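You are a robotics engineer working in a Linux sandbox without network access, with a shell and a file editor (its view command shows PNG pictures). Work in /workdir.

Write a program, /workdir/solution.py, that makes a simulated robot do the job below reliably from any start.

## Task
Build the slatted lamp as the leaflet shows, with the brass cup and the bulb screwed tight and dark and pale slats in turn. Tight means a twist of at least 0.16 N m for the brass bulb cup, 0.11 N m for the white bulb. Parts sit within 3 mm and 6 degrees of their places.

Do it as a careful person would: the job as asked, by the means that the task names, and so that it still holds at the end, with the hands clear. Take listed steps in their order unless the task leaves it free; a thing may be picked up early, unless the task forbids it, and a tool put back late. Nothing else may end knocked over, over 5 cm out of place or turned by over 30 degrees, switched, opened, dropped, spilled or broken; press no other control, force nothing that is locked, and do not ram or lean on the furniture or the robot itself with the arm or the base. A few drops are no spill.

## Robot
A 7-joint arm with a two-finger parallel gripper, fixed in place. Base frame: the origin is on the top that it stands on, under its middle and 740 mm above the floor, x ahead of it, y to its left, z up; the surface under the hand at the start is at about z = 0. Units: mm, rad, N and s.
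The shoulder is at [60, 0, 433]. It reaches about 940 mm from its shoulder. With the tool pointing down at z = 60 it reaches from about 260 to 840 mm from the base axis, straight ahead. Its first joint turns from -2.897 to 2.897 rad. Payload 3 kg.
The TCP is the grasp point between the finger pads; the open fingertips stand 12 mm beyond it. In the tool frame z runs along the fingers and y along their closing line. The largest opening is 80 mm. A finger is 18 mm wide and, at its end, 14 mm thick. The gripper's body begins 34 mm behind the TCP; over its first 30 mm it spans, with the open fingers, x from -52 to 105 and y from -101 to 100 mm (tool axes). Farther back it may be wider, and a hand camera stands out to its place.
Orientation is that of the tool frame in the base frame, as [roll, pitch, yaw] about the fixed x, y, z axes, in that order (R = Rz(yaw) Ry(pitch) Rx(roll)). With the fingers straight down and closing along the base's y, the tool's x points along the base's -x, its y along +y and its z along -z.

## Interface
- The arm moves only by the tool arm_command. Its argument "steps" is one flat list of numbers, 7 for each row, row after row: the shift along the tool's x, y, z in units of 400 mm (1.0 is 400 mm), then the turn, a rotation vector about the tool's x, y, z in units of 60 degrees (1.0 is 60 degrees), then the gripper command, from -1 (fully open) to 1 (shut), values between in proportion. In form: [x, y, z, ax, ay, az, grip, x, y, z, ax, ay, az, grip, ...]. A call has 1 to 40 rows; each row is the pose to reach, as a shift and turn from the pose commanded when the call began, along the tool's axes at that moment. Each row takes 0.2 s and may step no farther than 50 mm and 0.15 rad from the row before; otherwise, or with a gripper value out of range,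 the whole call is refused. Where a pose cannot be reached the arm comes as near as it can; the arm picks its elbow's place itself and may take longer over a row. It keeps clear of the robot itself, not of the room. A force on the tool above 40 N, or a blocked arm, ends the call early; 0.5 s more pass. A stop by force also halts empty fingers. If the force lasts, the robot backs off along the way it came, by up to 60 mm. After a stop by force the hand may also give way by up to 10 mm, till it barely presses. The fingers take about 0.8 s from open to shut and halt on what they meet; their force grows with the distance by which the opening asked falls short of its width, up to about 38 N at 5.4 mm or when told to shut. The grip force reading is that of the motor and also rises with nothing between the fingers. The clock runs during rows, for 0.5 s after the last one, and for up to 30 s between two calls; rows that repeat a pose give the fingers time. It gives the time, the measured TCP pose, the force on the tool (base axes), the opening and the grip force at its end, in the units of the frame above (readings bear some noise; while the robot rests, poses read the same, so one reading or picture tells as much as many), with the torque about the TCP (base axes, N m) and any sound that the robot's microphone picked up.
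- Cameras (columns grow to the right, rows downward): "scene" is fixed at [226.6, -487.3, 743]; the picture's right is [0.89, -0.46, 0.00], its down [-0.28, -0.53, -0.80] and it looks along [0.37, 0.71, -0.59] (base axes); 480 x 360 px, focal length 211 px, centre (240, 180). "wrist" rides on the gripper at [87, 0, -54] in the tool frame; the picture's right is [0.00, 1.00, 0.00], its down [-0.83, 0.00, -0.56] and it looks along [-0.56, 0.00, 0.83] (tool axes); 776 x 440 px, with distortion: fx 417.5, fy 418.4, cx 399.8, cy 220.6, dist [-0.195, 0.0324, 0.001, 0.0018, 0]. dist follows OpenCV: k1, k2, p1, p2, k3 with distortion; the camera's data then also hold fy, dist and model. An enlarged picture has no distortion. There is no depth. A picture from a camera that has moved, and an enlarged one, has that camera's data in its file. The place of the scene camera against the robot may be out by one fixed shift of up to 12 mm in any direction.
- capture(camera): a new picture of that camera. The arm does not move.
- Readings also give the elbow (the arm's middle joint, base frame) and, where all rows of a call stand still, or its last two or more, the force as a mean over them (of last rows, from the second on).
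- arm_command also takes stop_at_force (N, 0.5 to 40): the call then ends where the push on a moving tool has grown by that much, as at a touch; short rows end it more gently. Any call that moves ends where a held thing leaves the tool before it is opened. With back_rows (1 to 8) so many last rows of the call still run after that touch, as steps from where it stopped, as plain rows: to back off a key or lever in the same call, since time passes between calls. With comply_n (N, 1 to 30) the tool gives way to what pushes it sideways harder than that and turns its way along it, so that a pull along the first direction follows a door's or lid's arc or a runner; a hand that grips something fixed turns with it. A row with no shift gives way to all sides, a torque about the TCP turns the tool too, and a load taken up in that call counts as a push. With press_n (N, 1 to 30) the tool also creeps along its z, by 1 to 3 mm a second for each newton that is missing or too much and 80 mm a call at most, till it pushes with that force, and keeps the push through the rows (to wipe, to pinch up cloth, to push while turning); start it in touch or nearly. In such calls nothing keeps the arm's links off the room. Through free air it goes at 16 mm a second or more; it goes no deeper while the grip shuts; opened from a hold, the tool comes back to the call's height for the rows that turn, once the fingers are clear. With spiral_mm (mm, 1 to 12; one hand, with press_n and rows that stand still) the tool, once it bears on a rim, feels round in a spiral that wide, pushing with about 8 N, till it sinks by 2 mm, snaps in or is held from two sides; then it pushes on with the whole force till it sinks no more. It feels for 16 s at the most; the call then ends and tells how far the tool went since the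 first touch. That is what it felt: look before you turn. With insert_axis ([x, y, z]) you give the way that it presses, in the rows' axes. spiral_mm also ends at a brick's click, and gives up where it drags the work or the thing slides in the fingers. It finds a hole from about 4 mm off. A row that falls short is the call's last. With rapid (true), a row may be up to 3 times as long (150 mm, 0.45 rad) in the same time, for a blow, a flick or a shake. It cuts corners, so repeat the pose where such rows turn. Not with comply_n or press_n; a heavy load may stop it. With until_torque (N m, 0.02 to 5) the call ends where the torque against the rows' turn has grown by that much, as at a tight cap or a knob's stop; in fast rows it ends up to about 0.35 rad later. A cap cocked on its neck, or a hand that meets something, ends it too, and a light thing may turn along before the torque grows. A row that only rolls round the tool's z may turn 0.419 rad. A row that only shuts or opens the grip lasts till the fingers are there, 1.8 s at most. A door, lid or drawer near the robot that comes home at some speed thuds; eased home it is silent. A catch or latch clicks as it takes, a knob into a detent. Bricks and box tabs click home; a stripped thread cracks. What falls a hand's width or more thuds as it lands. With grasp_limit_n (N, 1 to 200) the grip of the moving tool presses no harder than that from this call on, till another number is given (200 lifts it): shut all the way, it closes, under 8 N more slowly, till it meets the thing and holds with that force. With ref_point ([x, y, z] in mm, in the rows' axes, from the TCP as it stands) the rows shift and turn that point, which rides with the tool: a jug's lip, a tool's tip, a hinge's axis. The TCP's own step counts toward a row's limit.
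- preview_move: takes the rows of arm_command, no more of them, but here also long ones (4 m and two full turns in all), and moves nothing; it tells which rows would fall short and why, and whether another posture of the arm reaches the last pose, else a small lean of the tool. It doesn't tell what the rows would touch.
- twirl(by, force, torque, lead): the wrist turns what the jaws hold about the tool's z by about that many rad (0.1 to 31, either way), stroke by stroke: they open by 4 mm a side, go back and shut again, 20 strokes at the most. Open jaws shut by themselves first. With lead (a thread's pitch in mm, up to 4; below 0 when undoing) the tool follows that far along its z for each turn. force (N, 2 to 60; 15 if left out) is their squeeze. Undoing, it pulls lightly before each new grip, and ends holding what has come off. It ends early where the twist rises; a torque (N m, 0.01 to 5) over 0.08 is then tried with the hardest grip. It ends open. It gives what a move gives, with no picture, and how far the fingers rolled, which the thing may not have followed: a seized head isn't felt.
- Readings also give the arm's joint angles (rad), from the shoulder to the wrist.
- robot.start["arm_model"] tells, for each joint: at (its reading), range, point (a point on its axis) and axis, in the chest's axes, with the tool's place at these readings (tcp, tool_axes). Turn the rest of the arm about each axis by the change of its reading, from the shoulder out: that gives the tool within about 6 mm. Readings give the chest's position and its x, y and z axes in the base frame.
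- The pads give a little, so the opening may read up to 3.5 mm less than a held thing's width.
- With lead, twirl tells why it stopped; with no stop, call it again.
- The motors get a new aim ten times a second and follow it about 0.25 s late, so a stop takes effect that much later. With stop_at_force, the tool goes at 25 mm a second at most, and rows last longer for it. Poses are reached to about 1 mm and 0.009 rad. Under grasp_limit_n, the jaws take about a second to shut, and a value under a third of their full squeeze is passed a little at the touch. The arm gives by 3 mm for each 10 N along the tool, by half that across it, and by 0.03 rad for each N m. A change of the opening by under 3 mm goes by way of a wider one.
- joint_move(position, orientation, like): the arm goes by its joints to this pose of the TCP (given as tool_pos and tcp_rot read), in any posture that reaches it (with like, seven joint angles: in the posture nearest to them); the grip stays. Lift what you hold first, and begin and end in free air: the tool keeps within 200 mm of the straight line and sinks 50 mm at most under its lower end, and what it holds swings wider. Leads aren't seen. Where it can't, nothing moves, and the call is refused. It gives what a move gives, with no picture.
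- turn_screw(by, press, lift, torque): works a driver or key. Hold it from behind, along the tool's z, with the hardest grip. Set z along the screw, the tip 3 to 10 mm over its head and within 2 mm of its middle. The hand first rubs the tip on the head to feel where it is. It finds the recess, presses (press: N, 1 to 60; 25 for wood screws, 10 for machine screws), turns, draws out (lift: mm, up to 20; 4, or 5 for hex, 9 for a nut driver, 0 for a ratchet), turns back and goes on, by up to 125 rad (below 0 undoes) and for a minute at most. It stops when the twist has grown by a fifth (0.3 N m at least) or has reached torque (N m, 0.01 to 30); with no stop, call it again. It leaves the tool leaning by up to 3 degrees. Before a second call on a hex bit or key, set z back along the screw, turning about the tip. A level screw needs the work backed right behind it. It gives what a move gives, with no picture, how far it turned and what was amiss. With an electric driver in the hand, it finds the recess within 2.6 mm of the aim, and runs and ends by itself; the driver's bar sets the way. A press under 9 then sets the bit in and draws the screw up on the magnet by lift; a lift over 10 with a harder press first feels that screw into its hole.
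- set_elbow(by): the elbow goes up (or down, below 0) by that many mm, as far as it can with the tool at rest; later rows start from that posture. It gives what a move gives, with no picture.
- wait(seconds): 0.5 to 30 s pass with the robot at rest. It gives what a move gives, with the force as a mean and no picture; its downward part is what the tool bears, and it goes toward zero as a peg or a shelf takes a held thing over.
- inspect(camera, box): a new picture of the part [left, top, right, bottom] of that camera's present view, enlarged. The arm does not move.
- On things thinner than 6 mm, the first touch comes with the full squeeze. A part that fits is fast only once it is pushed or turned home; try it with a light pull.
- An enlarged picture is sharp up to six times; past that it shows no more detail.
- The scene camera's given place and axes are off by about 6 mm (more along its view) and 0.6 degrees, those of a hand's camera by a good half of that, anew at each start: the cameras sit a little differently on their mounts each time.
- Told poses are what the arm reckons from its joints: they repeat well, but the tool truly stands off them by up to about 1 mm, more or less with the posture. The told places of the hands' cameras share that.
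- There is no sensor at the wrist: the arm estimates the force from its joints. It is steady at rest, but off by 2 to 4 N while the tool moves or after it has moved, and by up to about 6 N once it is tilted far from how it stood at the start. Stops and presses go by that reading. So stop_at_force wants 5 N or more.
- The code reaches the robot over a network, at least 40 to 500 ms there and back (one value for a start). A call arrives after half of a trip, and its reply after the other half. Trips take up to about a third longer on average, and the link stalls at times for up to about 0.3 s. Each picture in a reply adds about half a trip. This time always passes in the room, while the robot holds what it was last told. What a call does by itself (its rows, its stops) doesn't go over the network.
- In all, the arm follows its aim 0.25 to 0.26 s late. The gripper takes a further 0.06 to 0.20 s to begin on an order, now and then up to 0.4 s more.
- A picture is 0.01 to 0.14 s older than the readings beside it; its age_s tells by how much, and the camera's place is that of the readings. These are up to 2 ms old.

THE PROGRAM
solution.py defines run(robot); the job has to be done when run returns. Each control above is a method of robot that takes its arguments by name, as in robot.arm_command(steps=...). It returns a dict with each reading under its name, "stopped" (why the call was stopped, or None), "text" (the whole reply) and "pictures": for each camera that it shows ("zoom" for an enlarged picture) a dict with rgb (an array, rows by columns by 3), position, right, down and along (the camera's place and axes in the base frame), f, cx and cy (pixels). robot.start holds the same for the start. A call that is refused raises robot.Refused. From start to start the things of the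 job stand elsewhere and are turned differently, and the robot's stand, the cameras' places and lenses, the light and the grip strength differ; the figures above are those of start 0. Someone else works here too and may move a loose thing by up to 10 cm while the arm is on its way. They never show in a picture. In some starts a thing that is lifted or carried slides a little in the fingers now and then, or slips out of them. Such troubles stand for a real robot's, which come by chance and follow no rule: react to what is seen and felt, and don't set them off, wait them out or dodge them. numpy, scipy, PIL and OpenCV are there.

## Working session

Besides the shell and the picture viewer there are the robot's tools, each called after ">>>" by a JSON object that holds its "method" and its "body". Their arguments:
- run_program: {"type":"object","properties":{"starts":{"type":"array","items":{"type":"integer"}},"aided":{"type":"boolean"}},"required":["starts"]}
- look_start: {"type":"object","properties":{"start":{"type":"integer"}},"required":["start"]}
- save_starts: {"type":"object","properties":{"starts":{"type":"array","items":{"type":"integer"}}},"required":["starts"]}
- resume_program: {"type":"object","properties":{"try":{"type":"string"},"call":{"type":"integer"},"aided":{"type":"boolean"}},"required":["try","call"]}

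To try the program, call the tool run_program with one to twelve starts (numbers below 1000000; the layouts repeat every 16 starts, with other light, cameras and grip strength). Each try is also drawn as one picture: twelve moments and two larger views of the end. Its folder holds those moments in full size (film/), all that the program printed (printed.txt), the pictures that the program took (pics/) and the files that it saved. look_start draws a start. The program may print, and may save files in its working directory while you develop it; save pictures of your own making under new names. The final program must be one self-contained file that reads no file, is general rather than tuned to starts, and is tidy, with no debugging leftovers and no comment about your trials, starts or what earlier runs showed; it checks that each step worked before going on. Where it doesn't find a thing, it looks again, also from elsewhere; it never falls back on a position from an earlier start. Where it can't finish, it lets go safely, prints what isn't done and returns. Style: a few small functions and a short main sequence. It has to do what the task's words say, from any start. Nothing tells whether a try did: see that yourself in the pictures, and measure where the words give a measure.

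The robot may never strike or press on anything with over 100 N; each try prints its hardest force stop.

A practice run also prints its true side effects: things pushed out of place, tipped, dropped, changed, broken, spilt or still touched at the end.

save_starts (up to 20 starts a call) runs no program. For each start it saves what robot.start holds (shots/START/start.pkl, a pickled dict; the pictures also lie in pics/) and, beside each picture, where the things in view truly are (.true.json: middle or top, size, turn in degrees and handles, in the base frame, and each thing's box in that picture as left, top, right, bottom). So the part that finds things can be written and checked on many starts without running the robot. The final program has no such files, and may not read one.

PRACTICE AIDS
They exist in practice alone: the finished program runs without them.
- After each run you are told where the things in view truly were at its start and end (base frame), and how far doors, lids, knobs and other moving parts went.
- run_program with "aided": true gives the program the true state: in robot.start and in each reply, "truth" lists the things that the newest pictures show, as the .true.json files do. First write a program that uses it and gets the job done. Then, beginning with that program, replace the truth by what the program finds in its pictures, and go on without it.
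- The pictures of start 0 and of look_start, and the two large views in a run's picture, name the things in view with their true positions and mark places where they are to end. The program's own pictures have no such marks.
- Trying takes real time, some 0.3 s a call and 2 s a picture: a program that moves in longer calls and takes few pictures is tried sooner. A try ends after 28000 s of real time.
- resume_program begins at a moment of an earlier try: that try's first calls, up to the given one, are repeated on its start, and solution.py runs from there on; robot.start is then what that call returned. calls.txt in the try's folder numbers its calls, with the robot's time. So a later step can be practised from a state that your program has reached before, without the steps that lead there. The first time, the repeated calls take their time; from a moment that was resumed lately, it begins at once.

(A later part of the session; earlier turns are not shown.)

```bash
cd /workdir; cat src/b_vision.py
```

```text
# ---------------------------------------------------------------- seeing

# Colours against the mat's, as log(red / green), log(green / blue) and log(green): their means and spreads.
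COLOURS = {
    'mat': ((0, 0, 0), (.06, .06, .45)),
    'oak': ((.34, .43, .25), (.06, .12, .35)),
    'walnut': ((.5, .55, -.7), (.14, .3, .45)),
    'maple': ((.19, .18, .4), (.06, .1, .4)),
    'red': ((1, .6, -.7), (.3, .35, .5)),
    'cherry': ((.6, .62, -.25), (.1, .25, .35)),
    'birch': ((.3, .25, .42), (.06, .1, .35)),
    'brass': ((.28, 1.35, -.3), (.1, .45, .45)),
    'wooden': ((.27, .35, 0), (.14, .25, .6)),
    'white': ((.09, -.04, .65), (.05, .05, .4)),
}
STEP = .5   # pixels between the readings across an edge


class View:
    """A picture of the wrist camera, as maps of colour and of edges."""

    def __init__(self, picture, hand, correction):
        self.robot, self.told = hand + STAND, shift(*picture['position'])
        self.told[:3, :3] = Rotation.from_matrix(np.transpose([picture[k] for k in ('right', 'down', 'along')])).as_matrix()
        self.camera, self.lens = self.told @ correction, np.array(picture['dist'][:4])
        self.focal, self.middle = np.array([picture['f'], picture['fy']]), np.array([picture['cx'], picture['cy']]) - .5
        rgb = cv2.GaussianBlur(picture['rgb'].astype(np.float32), (0, 0), .8)
        colour = np.log(rgb + 8) @ np.float32([[1, 0, 0], [-1, 1, 1], [0, -1, 0]])
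        self.mat = np.median(colour[colour[..., 0] <= np.percentile(colour[..., 0], 30)], 0)
        self.colour = np.float16(colour)
        tones = rgb @ np.float32([[.33, 1, 0], [.33, -1, .8], [.33, 0, -.8]])
        slope = (cv2.Scharr(tones, -1, 1, 0) + 1j * cv2.Scharr(tones, -1, 0, 1)) / 32
        doubled = np.sum(slope ** 2, 2) / (cv2.GaussianBlur(tones[..., 0], (0, 0), 3) + 20) ** 2
        # The strength of the edge at each pixel, along twice its normal's angle.
        self.edges = np.dstack([doubled.real, doubled.imag]) / np.sqrt(np.abs(doubled) + 1e-9)[..., None]
        self.broad = np.float16(cv2.GaussianBlur(self.edges / (norm(self.edges, axis=2, keepdims=True) + .04), (0, 0), 1.8))
        self.shades = {}

    def shade(self, name):
        """How much each pixel looks like that colour, from 0 to 1."""
        if name not in self.shades:
            own, mat = (np.exp(-np.sum(((self.colour - self.mat - mean) / spread) ** 2, 2) / 2)
                        for mean, spread in np.float32([COLOURS[name], COLOURS['mat']]))
            self.shades[name] = np.float16(own / (own + mat + .03))
        return self.shades[name]

    @property
    def eye(self):
        return self.camera[:3, 3]

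    def pixels(self, points):
        local = (points - self.eye) @ self.camera[:3, :3]
        x, y = np.moveaxis(np.clip(local[..., :2] / np.maximum(local[..., 2:], 1e-3), -3, 3), -1, 0)
        (k1, k2, p1, p2), r2 = self.lens, x * x + y * y
        scale = 1 + k1 * r2 + k2 * r2 * r2
        bent = [x * scale + 2 * p1 * x * y + p2 * (r2 + 2 * x * x), y * scale + 2 * p2 * x * y + p1 * (r2 + 2 * y * y)]
        return np.stack(bent, -1) * self.focal + self.middle

    def rays(self, pixels):
        flat = cv2.undistortPoints((pixels.reshape(-1, 1, 2) - self.middle) / self.focal, np.eye(3), self.lens)
        return (np.insert(flat[:, 0], 2, 1, 1) @ self.camera[:3, :3].T).reshape(*pixels.shape[:-1], 3)

    def shows(self, pixels):
        return ((pixels > 3) & (pixels < np.array(self.colour.shape[1::-1]) - 4)).all(-1)

    def hidden(self, points, others=()):
        hidden = np.zeros(len(points), bool)
        for other in [*self.robot, *others]:
            hidden |= other.hides(points, self.eye, .7)
        return hidden

    def sees(self, points, others=()):
        seen = self.shows(self.pixels(points))
        seen[seen] = ~self.hidden(points[seen], others)
        return seen

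    def read(self, image, pixels):
        x, y = np.moveaxis(np.clip(pixels + .5, 0, np.array(image.shape[1::-1]) - 1).astype(int), -1, 0)
        return np.float32(image[y, x])

    def across(self, middles, directions):
        """For bits of edge: their pixels, their unit normals and their lengths in the picture."""
        start, end = self.pixels(middles - directions / 2), self.pixels(middles + directions / 2)
        length = norm(end - start, axis=1) + 1e-6
        return (start + end) / 2, (end - start)[:, ::-1] * [1, -1] / length[:, None], length

    def visible(self, part, others):
        """The bits of part's contours in sight (middle, direction, normals), and which of them are outlines."""
        outline, crease = contours(part.edges, apply(inv(part.pose), self.eye[None])[0])
        bits = part.edges[outline | crease] @ part.pose[:3, :3].T
        bits[:, 0] += part.pose[:3, 3]
        seen = self.sees(bits[:, 0], others) & ~part.hides(bits[:, 0], self.eye, -.5)
        return bits[seen], outline[outline | crease][seen]

    def discount(self, things):
        """Fades the broad edges that these things account for."""
        known = np.zeros(self.broad.shape[:2], np.uint8)
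        for thing in things:
            bits = self.visible(thing, [other for other in things if other is not thing])[0]
            ends = self.pixels(bits[:, :1] + bits[:, 1:2] * [[-.5], [.5]])
            cv2.polylines(known, np.rint(ends).astype(np.int32), False, 1, 5)
        self.broad[known > 0] *= .2

    def trace(self, part, others, reach):
        """Follows the visible contours of part and looks for edges up to reach pixels to either side.

        For each bit of contour: how far it moves across itself as the part shifts, turns about its centre
        or looks fatter; its length; and how strong an edge lies at each step across it.
        """
        bits, outline = self.visible(part, others)
        if not len(bits):
            return np.zeros((0, 7)), np.zeros(0), np.zeros((0, 2 * int(reach / STEP) + 1))
        middles = bits[:, 0]
        pixels, normals, lengths = self.across(middles, bits[:, 1])
        self.last = middles  # DEV
        moved = self.pixels(middles[:, None] + .1 * np.eye(3)) - self.pixels(middles)[:, None]
        shifts = np.einsum('nij,nj->ni', moved, normals) / .1
        fatter = outline * np.sign(np.sum(shifts * (bits[:, 2] + bits[:, 3]), 1))
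        steps = np.arange(-int(reach / STEP) - 1, int(reach / STEP) + 2) * STEP
        line = (pixels[:, None] + steps[:, None] * normals[:, None]).astype(np.float32)
        found = cv2.remap(self.edges, line, None, cv2.INTER_CUBIC)
        strength = np.einsum('nsk,nk->ns', found, doubled(normals))
        strength = np.maximum(strength - np.abs(np.einsum('nsk,nk->ns', found, doubled(normals)[:, ::-1] * [1, -1])), 0)
        middle = strength[:, 1:-1]
        peaks = np.where((middle > strength[:, :-2]) & (middle >= strength[:, 2:]), middle / (middle + .025), 0)
        return np.column_stack([shifts, np.cross(middles - part.centre, shifts), fatter]), lengths, peaks


def doubled(normals):
    x, y = normals.T
    return np.column_stack([x * x - y * y, 2 * x * y])


def fit(parts, views, others, spread, frame=None):
    """Moves the parts as one onto the edges in the views.

    spread gives the likely shifts and turns in the frame, which is the first part's own if left out.
    Returns the share of the contours that lies on an edge, and the covariance of the shift.
    """
    if not views:
        return 0, None
    frame = parts[0].pose @ shift(*parts[0].middle) if frame is None else frame
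    pivot, spread = frame[:3, 3], np.array([*spread, .5])
    basis = (block_diag(frame[:3, :3], frame[:3, :3], 1) * spread)[:, spread > 0]
    poses, state, dice = [part.pose for part in parts], np.zeros(basis.shape[1]), np.random.default_rng(0)
    for reach, scatter in ((40, (1, .4, .15)), (8, ())):
        traces = []
        for view in views:
            for part in parts:
                moves, lengths, peaks = view.trace(part, [other for other in others if other is not part], reach)
                moves[:, 3:6] += np.cross(part.centre - pivot, moves[:, :3])
                traces.append((moves @ basis, lengths / 30, peaks))
        moves, weights, peaks = (np.concatenate(column) for column in zip(*traces))
        if weights.sum() < 1:
            return 0, None
        steps, traced = (np.arange(peaks.shape[1]) - peaks.shape[1] // 2) * STEP, np.append(state[:-1], 0)
        for size in scatter:
            skip, blur = len(moves) // 600 + 1, np.clip(size * np.sqrt(np.mean(moves ** 2)) / 3, 1, 3) / STEP
            ridges = np.pad(gaussian_filter1d(peaks[::skip], blur, mode='constant') * blur * 2.5, ((0, 0), (1, 1)))
            trials = state + np.vstack([state * 0, dice.normal(0, size, (1500, len(state)))])
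            index = np.clip(np.rint(((trials - traced) @ moves[::skip].T + reach) / STEP) + 1, 0, ridges.shape[1] - 1)
            gains = np.minimum(ridges, 1)[np.arange(len(ridges)), index.astype(int)] @ weights[::skip] * skip
            state = trials[np.argmax(4 * gains - np.sum(trials ** 2, 1) / 2)]
        for blur in (2, 1.5, 1.2, 1, 1, .8, .8, .8):
            pull = peaks ** 2 * np.exp(-((steps - (moves @ (state - traced))[:, None]) / blur) ** 2 / 2)
            trust = 6 * weights * pull.sum(1) / (pull.sum(1) + .15)
            aim = pull @ steps / (pull.sum(1) + 1e-9) + moves @ traced
            normal = moves.T * trust @ moves + np.eye(len(state))
            state = np.linalg.solve(normal, moves.T @ (trust * aim))
        change = basis @ state
        for part, pose in zip(parts, poses):
            part.pose = shift(*pivot + change[:3]) @ turn(*change[3:6]) @ shift(*-pivot) @ pose
    close = np.abs(steps - (moves @ (state - traced))[:, None]) < 1.3
    fit.last = moves, weights, peaks, state  # DEV
    return weights @ np.minimum(2 * (peaks * close).max(1), 1) / weights.sum(), (basis @ inv(normal) @ basis.T)[:3, :3]


def height_match(part, view, others):
    """The share of part's contours that lies on an edge, counting mainly those that tell its height."""
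    moves, lengths, peaks = view.trace(part, others, 1.5)
    weights = lengths * (np.abs(moves[:, 2]) + .03)
    return weights @ np.minimum(2 * peaks.max(1), 1) / (weights.sum() + 1e-6)


def calibrate(parts, views, others, correction):
    """Refines how the camera sits off its told place, such that all views agree on where the parts stand."""
    offset = np.append(correction[:3, 3], rotvec(correction))
    for spread in (5, 4, 3):
        sightings = []
        for view in views:
            view.camera = view.told @ shift(*offset[:3]) @ turn(*offset[3:])
            for index, part in enumerate(parts):
                pose, centre, axes = part.pose, part.centre, view.camera[:3, :3]
                match, doubt = fit([part], [view], others, [spread, spread, spread, 0, 0, .01])
                if match > .7:
                    effect = np.zeros((3, 6 + 2 * len(parts)))
                    effect[:, :6] = np.hstack([-axes, np.cross(centre - view.eye, axes.T).T])
                    effect[:2, 6 + 2 * index:8 + 2 * index] = np.eye(2)
                    weight = inv(np.linalg.cholesky(doubt + .3 ** 2 * np.eye(3)))
                    sightings.append(weight @ np.column_stack([effect, part.centre - centre]))
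                part.pose = pose
        sightings, trust = np.reshape(sightings, (-1, 3, 7 + 2 * len(parts))), np.ones(len(sightings))
        prior = np.diag(1 / np.array([3, 3, 3, .006, .006, .006, *[20] * 2 * len(parts)]))
        prior = np.column_stack([prior, -prior[:, :6] @ offset])
        for _ in range(8):
            rows = np.vstack([*(sightings * trust[:, None, None]), prior])
            change = np.linalg.lstsq(rows[:, :-1], rows[:, -1])[0]
            trust = 1 / np.sqrt(1 + np.sum((sightings @ [*change, -1]) ** 2, 1) / 2)
        offset += change[:6]
        for part, step in zip(parts, change[6:].reshape(-1, 2)):
            part.pose = shift(*step) @ part.pose
    calibrate.last = offset, len(sightings), np.median(norm(sightings @ [*change, -1], axis=1))  # DEV
    for view in views:
        view.camera = view.told @ shift(*offset[:3]) @ turn(*offset[3:])
    return shift(*offset[:3]) @ turn(*offset[3:])


# ---------------------------------------------------------------- searching

def evidence(part, poses, views):
    """How well the views bear out each pose: by edges along its contours with its colour just inside."""
    lengths = norm(part.edges[:, 1], axis=1)
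    bits = part.edges[np.random.default_rng(0).choice(len(lengths), 500 if part.round else 90, p=lengths / lengths.sum())]
    total, count = np.zeros(len(poses)), np.zeros(len(poses))
    centres = apply(poses, part.middle[None])[:, 0]
    for view in views:
        shown = np.flatnonzero(view.shows(view.pixels(apply(poses, bits[:8, 0]))).any(1) & ~view.hidden(centres))
        which, bit = np.nonzero(np.logical_or(*contours(bits, apply(inv(poses[shown]), view.eye[None])[:, 0])))
        which = shown[which]
        middles, directions = (bits[bit, :2] @ poses[which, :3, :3].transpose(0, 2, 1)).transpose(1, 0, 2)
        middles = middles + poses[which, :3, 3]
        pixels, normals, _ = view.across(middles, directions)
        edge = np.maximum(np.sum(view.read(view.broad, pixels) * doubled(normals), 1), 0)
        colour = view.read(view.shade(part.colour), view.pixels(.8 * middles + .2 * centres[which]))
        inside, size = view.shows(pixels), np.bincount(which, minlength=len(poses)) + 1e-6
        total += np.bincount(which, inside * (edge + .05) * (colour + .1), len(poses)) / size
        count += np.bincount(which, inside, len(poses)) / size
    return total / (count + 1)


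def blobs(part, views, height):
    """The places at that height where the views show a patch of the part's colour and size, best first."""
    x, y = np.meshgrid(*[np.arange(-950, 950, 5.)] * 2)
    places, size = np.dstack([x, y, np.full(x.shape, height)]), np.abs(part.points[:, 1]).max() / 5
    own, mat, count = np.zeros((3, *x.shape))
    for view in views:
        pixels = view.pixels(places)
        shown = view.shows(pixels)
        own += shown * view.read(view.shade(part.colour), pixels)
        mat += shown * view.read(view.shade('mat'), pixels)
        count += shown
    own, mat = own / (count + .3), gaussian_filter(mat / (count + .3), size + 12)
    contrast = (gaussian_filter(own, size / 2) - gaussian_filter(own, size * 1.5)) * mat
    peaks = (contrast == maximum_filter(contrast, int(size) + 3)) & (contrast > .005)
    return places[peaks][np.argsort(-contrast[peaks])]


def long_edges(part, views):
    """The ends of straight edges in space that border on the part's colour in all views, best first."""
    rays, ends = [], []
    for view in views:
        tones = (np.clip(60 * view.colour[..., 2] - 100, 0, 255), 255 * view.shade(part.colour))
        found = [cv2.createLineSegmentDetector().detect(tone.astype(np.uint8))[0] for tone in tones]
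        lines = np.vstack([lines.reshape(-1, 2, 2) for lines in found if lines is not None])
        rays.append(view.rays(lines[norm(lines[:, 0] - lines[:, 1], axis=1) > 22].astype(float)))
    for (one, near), (other, far) in permutations(zip(views, rays), 2):
        planes = np.cross(far[:, 0], far[:, 1])
        depths = planes @ (other.eye - one.eye) / (near @ planes.T + 1e-9)
        ends.append((one.eye + depths.transpose(0, 2, 1)[..., None] * near[:, None]).reshape(-1, 2, 3))
    ends = np.concatenate(ends)
    lengths = norm(ends[:, 0] - ends[:, 1], axis=1)
    ends = ends[(lengths > 30) & (lengths < 125) & ((ends[..., 2] > -4) & (ends[..., 2] < 280)).all(1)]
    points = np.linspace(ends[:, 0], ends[:, 1], 12, axis=1).reshape(-1, 3)
    directions = np.repeat(ends[:, 1] - ends[:, 0], 12, 0) / 20
    scores = 0
    for view in views:
        pixels, normals, _ = view.across(points, directions)
        edge = np.maximum(np.sum(view.read(view.broad, pixels) * doubled(normals), 1), 0)
        colour = np.maximum(*(view.read(view.shade(part.colour), pixels + side * normals) for side in (-3, 3)))
        scores = scores + (view.shows(pixels) * edge * colour).reshape(-1, 12).mean(1)
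    return ends[np.argsort(-scores)]


def guesses(part, views, possible):
    """Poses in which a part may have come to lie, going by its colour or by its long edges in the views."""
    if part.round:
        yaw, pitch = grid(np.arange(15) * np.pi / 7.5, np.arange(9) * np.pi / 8)
        spots = np.vstack([blobs(part, views, height)[:6] for height in (12, 25, 38, 52)])
        poses = shift(*spots.T)[:, None] @ turn(z=yaw) @ turn(y=pitch) @ shift(*-part.middle)
        return poses.reshape(-1, 4, 4)
    ends, frames = long_edges(part, views), []
    ends = ends[possible(ends.mean(1))]
    while len(ends) and len(frames) < 25:
        middle, (x, y, z) = ends[0].mean(0), ends[0, 1] - ends[0, 0]
        frames.append(shift(*middle) @ turn(z=np.arctan2(y, x)) @ turn(y=np.arctan2(np.hypot(x, y), z)))
        ends = ends[norm(apply(inv(frames[-1]), ends)[..., :2], axis=2).max(1) > 3]
    flip, roll, side, slide = grid([0, np.pi], np.arange(12) * np.pi / 6, [-4, 4], range(28, 90, 10))
    return (np.reshape(frames, (-1, 1, 4, 4)) @ turn(x=flip) @ turn(z=roll) @ shift(15, side, -slide)).reshape(-1, 4, 4)


def search(part, riders, seeds, views, others, spread, allowed):
    """The allowed pose near one of the seeds that fits the views best, as (score, pose). The riders sit on part."""
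    dice, middle, found = np.random.default_rng(0), shift(*part.middle), [(0, None)]
    for size in (1, .5, 0):
        seeds = seeds[allowed(part, seeds)]
        if not len(seeds):
            return found[0]
        scores = [evidence(part, some, views) for some in np.array_split(seeds, len(seeds) // 600 + 1)]
        seeds = seeds[np.argsort(-np.concatenate(scores))]
        if size:
            moves = (dice.normal(0, size, (20, 6)) * spread).T
            near = seeds[:50, None] @ middle @ shift(*moves[:3]) @ turn(*moves[3:]) @ inv(middle)
            seeds = np.concatenate([seeds[:50], *near])
    group = [copy(one) for one in (part, *riders)]
    for _ in range(3):
        if len(seeds):
            group[0].pose = seeds[0]
            for rider in group[1:]:
                rider.pose = seeds[0] @ rider.seat
            fit(group, views, others + group, spread)
            match, pose = fit(group, views, others + group, np.multiply(spread, .5))[0], group[0].pose
            if allowed(part, pose[None])[0]:
                found.append((match ** 3 * evidence(part, pose[None], views)[0], pose))
            seeds = seeds[norm(apply(seeds - seeds[0], np.outer([0, 2], part.middle)), axis=2).max(1) > 8]
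    return max(found, key=lambda entry: entry[0])
```

```bash
cd /workdir; cat src/c_arm.py src/d_bench.py
```

```text
# ---------------------------------------------------------------- moving

class Mishap(Exception):
    """A step did not work out."""


class Missing(Exception):
    """A thing can't be found."""


def astray(part, text='is not where it was'):
    """Marks part as one to be looked for, and gives the mishap to raise."""
    part.lost = True
    return Mishap(f'the {part.name} {text}')


def climb(tool, height):
    """Waypoints straight up from tool to that height, leaning where the arm is folded or stretched too far."""
    azimuth, reach, z, side, inward, roll = to_polar(tool)
    if height < z + 25:
        return [tool]
    if reach < 335:
        inward = max(inward, min((335 - reach) / 250, .7))
    if reach > 765:
        inward = min(inward, (765 - reach) / 210)
    return [from_polar(azimuth, reach, level, side, inward, roll) for level in (z + 25, height)]


class Arm:
    """Moves the hand among known solids."""

    def __init__(self, robot):
        self.robot, self.reply, self.chain = robot, robot.start, Chain(robot.start)
        self.opening = robot.start['width']   # as asked for; zero while gripping
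        self.held = self.least_width = None   # the part in the hand, and the opening under which it is gone
        self.hold = self.first_hold = None    # its pose in the tool frame: as last seen, and as taken

    @property
    def tool(self):
        pose = shift(*self.reply['tool_pos'])
        pose[:3, :3] = Rotation.from_euler('xyz', self.reply['tcp_rot']).as_matrix()
        return pose

    def rows(self, poses):
        moves = inv(self.tool) @ poses
        grip = np.full(len(moves), np.clip(1 - self.opening / 40, -1, 1))
        return np.column_stack([moves[:, :3, 3] / 400, rotvec(moves) / (np.pi / 3), grip]).ravel().tolist()

    def command(self, poses, **options):
        self.reply = self.robot.arm_command(steps=self.rows(poses), **options)
        if self.held:
            self.held.pose = self.tool @ self.hold
            if self.reply['width'] < self.least_width:
                part, self.held = self.held, None
                part.pose = shift(*part.centre[:2])
                raise astray(part, 'has left the fingers')

    def move(self, *waypoints, **options):
        """Goes through the waypoints; tells whether it got to the last one without a stop."""
        poses = route([self.tool, *waypoints])
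        for start in range(0, len(poses), 20):
            self.command(poses[start:start + 20], **options)
            if self.reply['stopped'] or 'out of reach' in self.reply['text']:
                return False
        return True

    def grip(self, opening):
        self.opening = opening
        self.command(self.tool[None])
        return self.reply['width']

    def reaches(self, waypoints):
        steps = self.rows(route([self.tool, *waypoints], step=130)[:40])
        return 'short' not in self.robot.preview_move(steps=steps)['text']

    def costs(self, tools, opening, solids, spared=(), load=None):
        """How awkward each tool pose is; infinite where it is out of reach or touches something.

        The fingers and the load's points (in the tool frame) may touch the spared solids and the table,
        and the fingers whatever lies right under them.
        """
        angles, joints, reached = self.chain.solve(tools)
        forearm = joints[:, 4, None] + np.linspace(0, .6, 4)[:, None] * (joints[:, 3] - joints[:, 4])[:, None]
        body, tips = apply(tools, HAND[:, :3]), fingers(opening)
        gaps = [distance(forearm, solids) - 72, body[..., 2] - HAND[:, 3],
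                distance(body, [*solids, *spared]) - HAND[:, 3],
                distance(apply(tools, tips[:, :3]) + 3 * UP, solids) - tips[:, 3]]
        if load is not None:
            gaps += [distance(apply(tools, load), solids), apply(tools, load)[..., 2]]
        gap = np.hstack(gaps).min(1)
        strain = 30 * np.maximum(angles[:, 3] - 2.9, 0) + 8 * np.maximum(.8 - angles[:, 3], 0)
        strain += np.interp(np.abs(angles[:, 6] + .6), (1.5, 2.55, 3), (0, 1, 8)) + np.abs(angles[:, 4])
        strain += (angles[:, 5] < .2) * np.maximum(72 - distance(apply(tools, WRIST), solids).min(1), 0) / 6
        return np.where(reached & (gap > 2), strain + (np.maximum(25 - gap, 0) / 8) ** 2, np.inf)

    def way(self, goal, solids, lowest=0):
        """Waypoints up, across at no less than the lowest height, and down to goal; None if all are blocked."""
        start, ways = self.tool, []
        azimuth, *_, roll = (to_polar(start) + to_polar(goal)) / 2
        eased = from_polar(*to_polar(start)[:3], roll=np.clip(to_polar(start)[5], -1.8, 3.3))
        for rise in (0, 50, 110, 180, 280):
            height = max(start[2, 3], goal[2, 3], lowest) + rise
            up, down = climb(start, height), climb(goal, height)[::-1]
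            ways.append([*up, *down, goal])
            ways.append([up[0], climb(eased, height)[-1], from_polar(azimuth, 420, height, roll=roll), *down, goal])
        routes = [route([start, *way], step=25) for way in ways]
        load = apply(self.hold, self.held.skin) if self.held else None
        costs = self.costs(np.concatenate(routes), self.reply['width'], solids, load=load) + .3
        totals = [part.sum() for part in np.split(costs, np.cumsum([len(poses) for poses in routes])[:-1])]
        return ways[np.argmin(totals)] if np.isfinite(min(totals)) else None

    def travel(self, goal, solids, lowest=0, then=()):
        """Goes to goal through free air, if there is a way and the poses after it are in reach too."""
        self.raise_elbow()
        way = self.way(goal, solids, lowest)
        if way is None or not self.reaches([*way, *then]):
            return False
        if not self.move(*way):
            raise Mishap('the arm was stopped on its way')
        return True

    def raise_elbow(self):
        angles, joints, reached = self.chain.solve(self.tool[None])
        sag = joints[0, 3, 2] - self.reply['elbow'][2]
        if reached[0] and angles[0, 3] < 2.95 and sag > 15:
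            self.reply = self.robot.set_elbow(by=float(sag))

    def repose(self, goal):
        """Goes to goal by the joints, ending with the elbow up; tells whether there was a way."""
        try:
            self.reply = self.robot.joint_move(
                position=goal[:3, 3].tolist(), like=self.chain.solve(goal[None])[0][0].tolist(),
                orientation=Rotation.from_matrix(goal[:3, :3]).as_euler('xyz').tolist())
        except self.robot.Refused:
            return False
        return True

    def ready_pose(self):
        return from_polar(np.clip(to_polar(self.tool)[0], -1, 1), 360, 450)

    def get_ready(self):
        """Goes high over the bench. A forearm caught behind the post comes back between post and shoulder."""
        (azimuth, reach, z, _, _, roll), ready = to_polar(self.tool), self.ready_pose()
        self.move(from_polar(azimuth, reach, max(z, 330), roll=roll))
        if not self.repose(ready) and azimuth > 1.5:
            self.move(from_polar(azimuth, 500, 400, roll=roll), from_polar(3.1, 500, 450, roll=roll))
            self.reply = self.robot.set_elbow(by=200)
            self.move(from_polar(3.1, 130, 680), from_polar(1, 130, 680))
            self.repose(ready)

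    def unwind(self, solids):
        """Turns the shoulder back if it has flipped over, as it may when the hand works close to the stand."""
        if abs(self.reply['joint angles'][2]) > 1.5 and self.travel(self.ready_pose(), solids, 420):
            ok = self.repose(self.ready_pose())  # DEV:self.repose(self.ready_pose())
            print('unwind', ok, self.reply['joint angles'])  # DEV


# ---------------------------------------------------------------- keeping track of things

SLIDE = (4, 4, 0, 0, 0, .03)            # how far off a thing that stands on the bench may be from a guess
TUMBLE = (3, 3, 4, .08, .08, .12)       # and one that has fallen
SETTLED = (2.5, 2.5, .3, .006, .006, .02)
# How a held part may sit: how far it has slid down, its play about that, and how much speaks against it.
IN_HAND = [(0, (.8, .6, 1, 0, .008, 0), 0), *((slide, (.8, .6, 3, 0, .008, 0), .3) for slide in (5, 10, 15, 20)),
           (0, (1.5, .6, 2, 0, .05, 0), .35)]
SWINGS = (0, .3, -.2)                   # each sweep of a search looks from other places
FOUND = .06                             # the least score of a true find


class Bench:
    """The workplace as last seen, and the ways to look at it."""

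    def __init__(self, robot):
        self.robot, self.arm, self.correction = robot, Arm(robot), shift()
        self.parts = [Part(name) for name in ORDER]
        self.foot, *_, self.hub, self.cup, self.bulb = self.parts[:8]
        self.slats, self.finger = self.parts[8:], Part('black finger')
        self.rack, self.block, self.leaflet = Part('wooden rack'), Part('maple block'), Part('white leaflet')
        self.foot.mounted, self.foot.done, self.foot.seat = True, True, shift()

    def things(self, *but):
        things = [*self.parts, self.rack, self.block, self.leaflet]
        return [thing for thing in things if thing.pose is not None and thing not in but]

    def lamp(self):
        return [part for part in self.parts if part.mounted]

    def lamp_top(self):
        return max(part.pose[2, 3] + part.height for part in self.lamp())

    def set_lamp(self):
        foot = shift(*self.foot.pose[:2, 3])
        for part in self.lamp():
            part.pose = foot @ part.seat

    def mount(self, *parts):
        for part in parts:
            part.mounted, part.seat = True, shift(*-self.foot.pose[:2, 3]) @ part.pose

    def riders(self, part):
        return self.lamp()[1:] if part is self.foot else []

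    def solids(self, *but):
        solids = ROBOT_SOLIDS + [solid for thing in self.things(self.arm.held, *but) for solid in thing.solids()]
        if self.rack.pose is not None:
            solids.append((self.rack.pose, (-1500, MAT[1, 1] + 10, 0), (1500, 1000, 800), 0))   # the wall
        if self.leaflet.pose is not None:
            solids.append((self.leaflet.pose, (-225, 0, 0), (225, 170, 305), 0))                # its stand
        return solids

    def on_mat(self, points, margin):
        local = apply(inv(self.rack.pose), points)[..., :2]
        return ((local > MAT[0] + margin) & (local < MAT[1] - margin)).all(-1)

    def allowed(self, part, poses):
        """Which poses put part on the bench and not inside another thing."""
        axis = apply(poses, np.outer([.3, .5, .7], UP) * min(part.height, 2 * part.middle[2]))
        solids = [solid for other in self.things(part, *self.riders(part)) for solid in other.solids()]
        free = (distance(axis, solids) > 2.5).all(1)
        free &= apply(poses, part.skin[::3])[..., 2].min(1) > -7
        return free & (self.rack.pose is None or self.on_mat(axis, 15).all(1))

    # ---- taking pictures

    def view(self):
        hand = [copy(self.finger), copy(self.finger)]
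        for finger, side in zip(hand, (0, np.pi)):
            finger.pose = self.arm.tool @ turn(z=side) @ shift(0, self.arm.reply['width'] / 2 + 9.5) @ turn(x=.13)
        return View(self.robot.capture(camera='wrist')['pictures']['wrist'], hand, self.correction)

    def overview(self, swing):
        """Views of the mat from high up, on a sweep round the shoulder and back."""
        stations = [(azimuth, 1.35) for azimuth in (-1.6, -.9, -.2, .5, 1.2)]
        stations += [(azimuth, -1.35) for azimuth in (1.6, 1, .3, -.4)]
        views = [self.view() for azimuth, roll in stations
                 if self.arm.travel(from_polar(azimuth + swing, 350, 450, roll=roll), self.solids(), 420)]
        return [view for view in views if view.mat[0] < min(view.mat[0] for view in views) + .05]

    def look_round(self, spot, height=15):
        """Views of a spot from nearby, from four directions as different as the room allows."""
        arm, views = self.arm, []
        yaw, lean = grid(np.arange(12) * np.pi / 6, [-.25, 0, .15, .3, .6])
        tools = shift(*spot[:2], height) @ turn(z=yaw) @ turn(y=lean) @ DOWN @ shift(126, 0, -261)
        costs, sights = arm.costs(tools, 40, self.solids()), tools[:, :3, :3] @ [-.56, 0, .83]
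        while len(views) < 4 and np.isfinite(costs).any():
            rolls = np.abs([to_polar(tool)[5] - to_polar(arm.tool)[5] for tool in tools])
            best = np.argmin(costs + .5 * rolls)
            if arm.travel(tools[best], self.solids(), tools[best, 2, 3]):
                views.append(self.view())
                costs += 12 * np.maximum(0, .7 - norm(sights - sights[best], axis=1))
            costs[best] = np.inf
        return views

    # ---- finding things

    def locate(self, part, seeds, views, spread, least=FOUND):
        """Searches the views for part near the seeds; returns the score of the find, or zero if there is none."""
        riders = self.riders(part)
        score, pose = search(part, riders, seeds.reshape(-1, 4, 4), views, self.things(part, *riders), spread, self.allowed)
        print('   locate', part.name, round(score, 3), pose is not None and (pose[:3, 3], round(np.degrees(tilt(pose @ DOWN)))))  # DEV
        if score <= least:
            return 0
        part.pose = pose
        return score

    def locate_standing(self, part, views):
        spots = blobs(part, views, part.middle[2])[:12]
        x, y, yaw = grid([-6, 0, 6], [-6, 0, 6], np.arange(6 if part is self.hub else 1) * np.pi / 24)
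        return self.locate(part, shift(*spots.T[:2])[:, None] @ shift(x, y) @ turn(z=yaw), views, SLIDE)

    def locate_fallen(self, part, views):
        """Searches for part in any attitude, and tries the best find end for end too."""
        for view in views:
            view.discount(self.things(part, self.arm.held, *(other for other in self.parts if other.lost)))
        solids = self.solids(part, self.rack)
        seeds = guesses(part, views, lambda points: (distance(points, solids) > 0) & self.on_mat(points, 10))
        score = len(views) > 1 and self.locate(part, seeds, views, TUMBLE)
        if not score:
            return 0
        self.locate(part, part.pose @ shift(z=part.height + np.arange(-8, 9, 4)) @ turn(x=np.pi), views, TUMBLE, score)
        if part.kind in ('ball', 'disc', 'spool') and part.pose[2, 2] < 0:
            part.pose = part.pose @ shift(z=part.height) @ turn(x=np.pi)
        centre, axis = part.centre, part.pose[:3, 2]
        if part.round and axis[2] > .99:
            part.pose = shift(*centre) @ turn(*np.cross(axis, UP)) @ shift(*-centre) @ part.pose
        elif part.round:
            part.pose = part.pose @ turn(z=np.arctan2(part.pose[2, 1], part.pose[2, 0]))
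        lowest = apply(part.pose, part.points)[:, 2].min()
        part.pose = shift(z=-lowest * (lowest < 3)) @ part.pose
        return score

    def locate_rack(self, views):
        """Finds the rack with its slats, and the block, which is fixed to the bench like the rack."""
        spots = blobs(self.rack, views, 35)
        spots = spots[distance(spots, self.solids()) > 30][:5]
        x, y, yaw = grid(np.arange(-96, 97, 12), np.arange(-30, 31, 10), np.arange(30) * np.pi / 30)
        seeds = shift(*spots.T[:2])[:, None] @ turn(z=yaw) @ shift(x, y)
        if not self.locate(self.rack, seeds, views, (6, 6, 0, 0, 0, .05)):
            return
        pose = self.rack.pose @ turn(z=np.pi * (inv(self.rack.pose)[1, 3] > 0))
        self.rack.pose, self.block.pose = pose, pose @ shift(-420, 45)
        for slat, slot in zip(self.slats, pose @ RACK_SLOTS):
            slat.pose = slot
        darkness = []
        for slat in self.slats:
            points = apply(slat.pose, np.outer(range(50, 111, 10), UP))
            pixels = [(view, view.pixels(points[view.sees(points, self.things(slat))])) for view in views]
            darkness.append(np.mean(np.concatenate(
                [view.read(view.shade('walnut') - view.shade('maple'), some) for view, some in pixels] + [[0]])))
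        for slat, slot in zip(self.slats, np.argsort(darkness)[::-1]):
            slat.pose = pose @ RACK_SLOTS[slot]
        print('   darkness', np.round(darkness, 2))  # DEV

    def survey(self):
        """Finds everything on the bench, and learns how the camera sits on the hand."""
        self.arm.get_ready()
        views, rounds = [], self.parts[:8]
        for swing in SWINGS:
            views = views[-9:] + self.overview(swing)
            rough = [Part(part.name, shift(*spot[:2])) for part in rounds for spot in blobs(part, views, part.middle[2])[:1]]
            self.correction = calibrate(rough, views, [], self.correction)
            for part in (self.foot, self.hub, self.rack, *rounds):
                if part.pose is None:
                    self.locate_rack(views) if part is self.rack else self.locate_standing(part, views)
            if self.rack.pose is not None and self.leaflet.pose is None:
                x, y, yaw = grid(np.arange(-760, 200, 16), np.arange(0, 220, 8), np.arange(-5, 6) / 25)
                seeds = self.rack.pose @ shift(x, y, 2) @ turn(z=yaw) @ turn(x=-np.pi / 6)
                self.locate(self.leaflet, seeds, views, (9, 3, 3, .003, .015, .02))
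            missing = [thing for thing in (self.rack, *rounds, self.leaflet) if thing.pose is None]
            if not missing:
                break
        if missing and missing[0] is not self.leaflet:
            raise Missing(f'the {missing[0].name} is nowhere to be seen')
        near = self.look_round(self.foot.centre)
        self.correction = calibrate(rounds, views + near, self.things(), self.correction)
        fit([self.rack, self.block, *self.slats], views + near, self.things(), (2, 2, 0, 0, 0, .01))
        self.take_stock(near)

    def find(self, part):
        """Looks for part round its last place, then all over the bench; a far find is confirmed from nearby."""
        locate = self.locate_standing if part is self.foot else self.locate_fallen
        for swing in SWINGS:
            spot = part.centre
            by_lamp = norm((spot - self.foot.centre)[:2]) < 110 and (swing <= 0 or part is self.foot)
            views = self.look_round(spot, self.lamp_top() - 110 if by_lamp else max(spot[2], 15))
            if not locate(part, views):
                locate(part, self.overview(swing))
            elif norm((part.centre - spot)[:2]) < 110:
                part.lost = False
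                self.set_lamp()
                return self.take_stock(views, part)
        raise Missing(f'the {part.name} is nowhere to be seen')

    def take_stock(self, views, *but):
        """Checks the foot and the loose parts that the views show well, and marks those that have moved."""
        for part in self.parts:
            if (part is self.foot or not part.mounted) and part not in (self.arm.held, *but):
                others = self.things(part)
                showing = [view for view in views if view.sees(apply(part.pose, part.skin), others).mean() > .4]
                if len(showing) > 1 and fit([copy(part)], showing, others, SETTLED)[0] < .55:
                    print(astray(part))

    # ---- looking again at what is known

    def look_at(self, part):
        """Refines the pose of a part that is about to be taken, and makes sure that it is at rest."""
        for _ in range(3):
            before, centre = part.pose, part.centre
            match = fit([part], [self.view()], self.things(), SETTLED, shift(*centre))[0]
            print('   look', part.name, round(match, 2), part.centre - centre)  # DEV
            if match < .6:
                break
            if norm(part.centre - centre) < 2:
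                return self.set_lamp()
        part.pose = before
        raise astray(part)

    def look_in_hand(self, view):
        """Refines how the held part sits in the fingers: as it was taken, else slid down, else swung aside."""
        arm, part = self.arm, self.arm.held
        others, trials = self.things(part), []
        for slide, spread, doubt in IN_HAND:
            part.pose = shift(z=-slide) @ arm.tool @ arm.first_hold
            match = fit([part], [view], others, spread, levelled(arm.tool))[0]
            trials.append((min(height_match(part, view, others), match + .1) - doubt, part.pose))
        part.pose = max(trials, key=lambda trial: trial[0])[1]
        before = arm.tool @ arm.first_hold  # DEV
        print('   hand' if part.pose is trials[0][1] else 'slid', part.name, [round(float(t[0]), 2) for t in trials], (part.pose - before)[:3, 3] @ levelled(arm.tool)[:3, :3], np.degrees(rotvec(part.pose @ inv(before))))  # DEV
        arm.hold = inv(arm.tool) @ part.pose
        if part.pose is not trials[0][1]:
            arm.first_hold = arm.hold

    def look_at_lamp(self, view, *group):
        """Refines the lamp's pose, then that of a group of its parts, which have play; tells how far it moved."""
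        before, hub, built = self.foot.pose, self.hub, [part for part in self.parts if part.done]
        if hub.done and not any(slat.mounted for slat in self.slats):
            trials = [copy(hub) for _ in range(5)]
            for trial, swing in zip(trials, (0, 1, -1, 2, -2)):
                trial.pose = hub.pose @ turn(z=swing * np.pi / 20)
            best = max(trials, key=lambda trial: fit([trial], [view], self.things(hub), (3, 3, 0, 0, 0, .05))[0])
            hub.pose = hub.pose @ turn(z=rotvec(inv(hub.pose) @ best.pose)[2])
        match = fit(built, [view], self.things(), (3, 3, 0, 0, 0, .02))[0]
        moved = norm((self.foot.pose - before)[:2, 3])
        print('   lamp', round(match, 2), (self.foot.pose - before)[:2, 3])  # DEV
        if match < .5 or moved > 9:
            self.foot.pose = before
            self.set_lamp()
            raise astray(self.foot)
        if group:
            centre = group[0].centre  # DEV
            match = fit(group, [view], self.things(), (.7, .7, 0, 0, 0, .02))[0]  # DEV:fit(group, [view], self.things(), (.7, .7, 0, 0, 0, .02))
            print('   base', round(match, 2), group[0].centre - centre)  # DEV
        self.mount(*built)
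        self.set_lamp()
        return moved

    def height_on_lamp(self, part):
        """Tells how far a part that was put on the lamp stands above its seat; in doubt it looks from all round."""
        views, seen = [self.view()], copy(part)
        self.look_at_lamp(views[0])
        for again in (False, True):
            views, seen.pose = self.look_round(part.centre, part.centre[2]) if again else views, part.pose
            match = fit([seen], views, self.things(part), (.7, .7, 3, 0, 0, .02))[0]
            print('   seat', part.name, round(match, 2), (inv(part.pose) @ seen.pose)[:3, 3])  # DEV
            if match > .6:
                height = (seen.pose - part.pose)[2, 3]
                part.pose = shift(z=-height) @ seen.pose
                self.mount(part)
                return height
        part.mounted, part.pose = False, shift(*part.centre[:2])
        raise astray(part, 'is not on the lamp')
```

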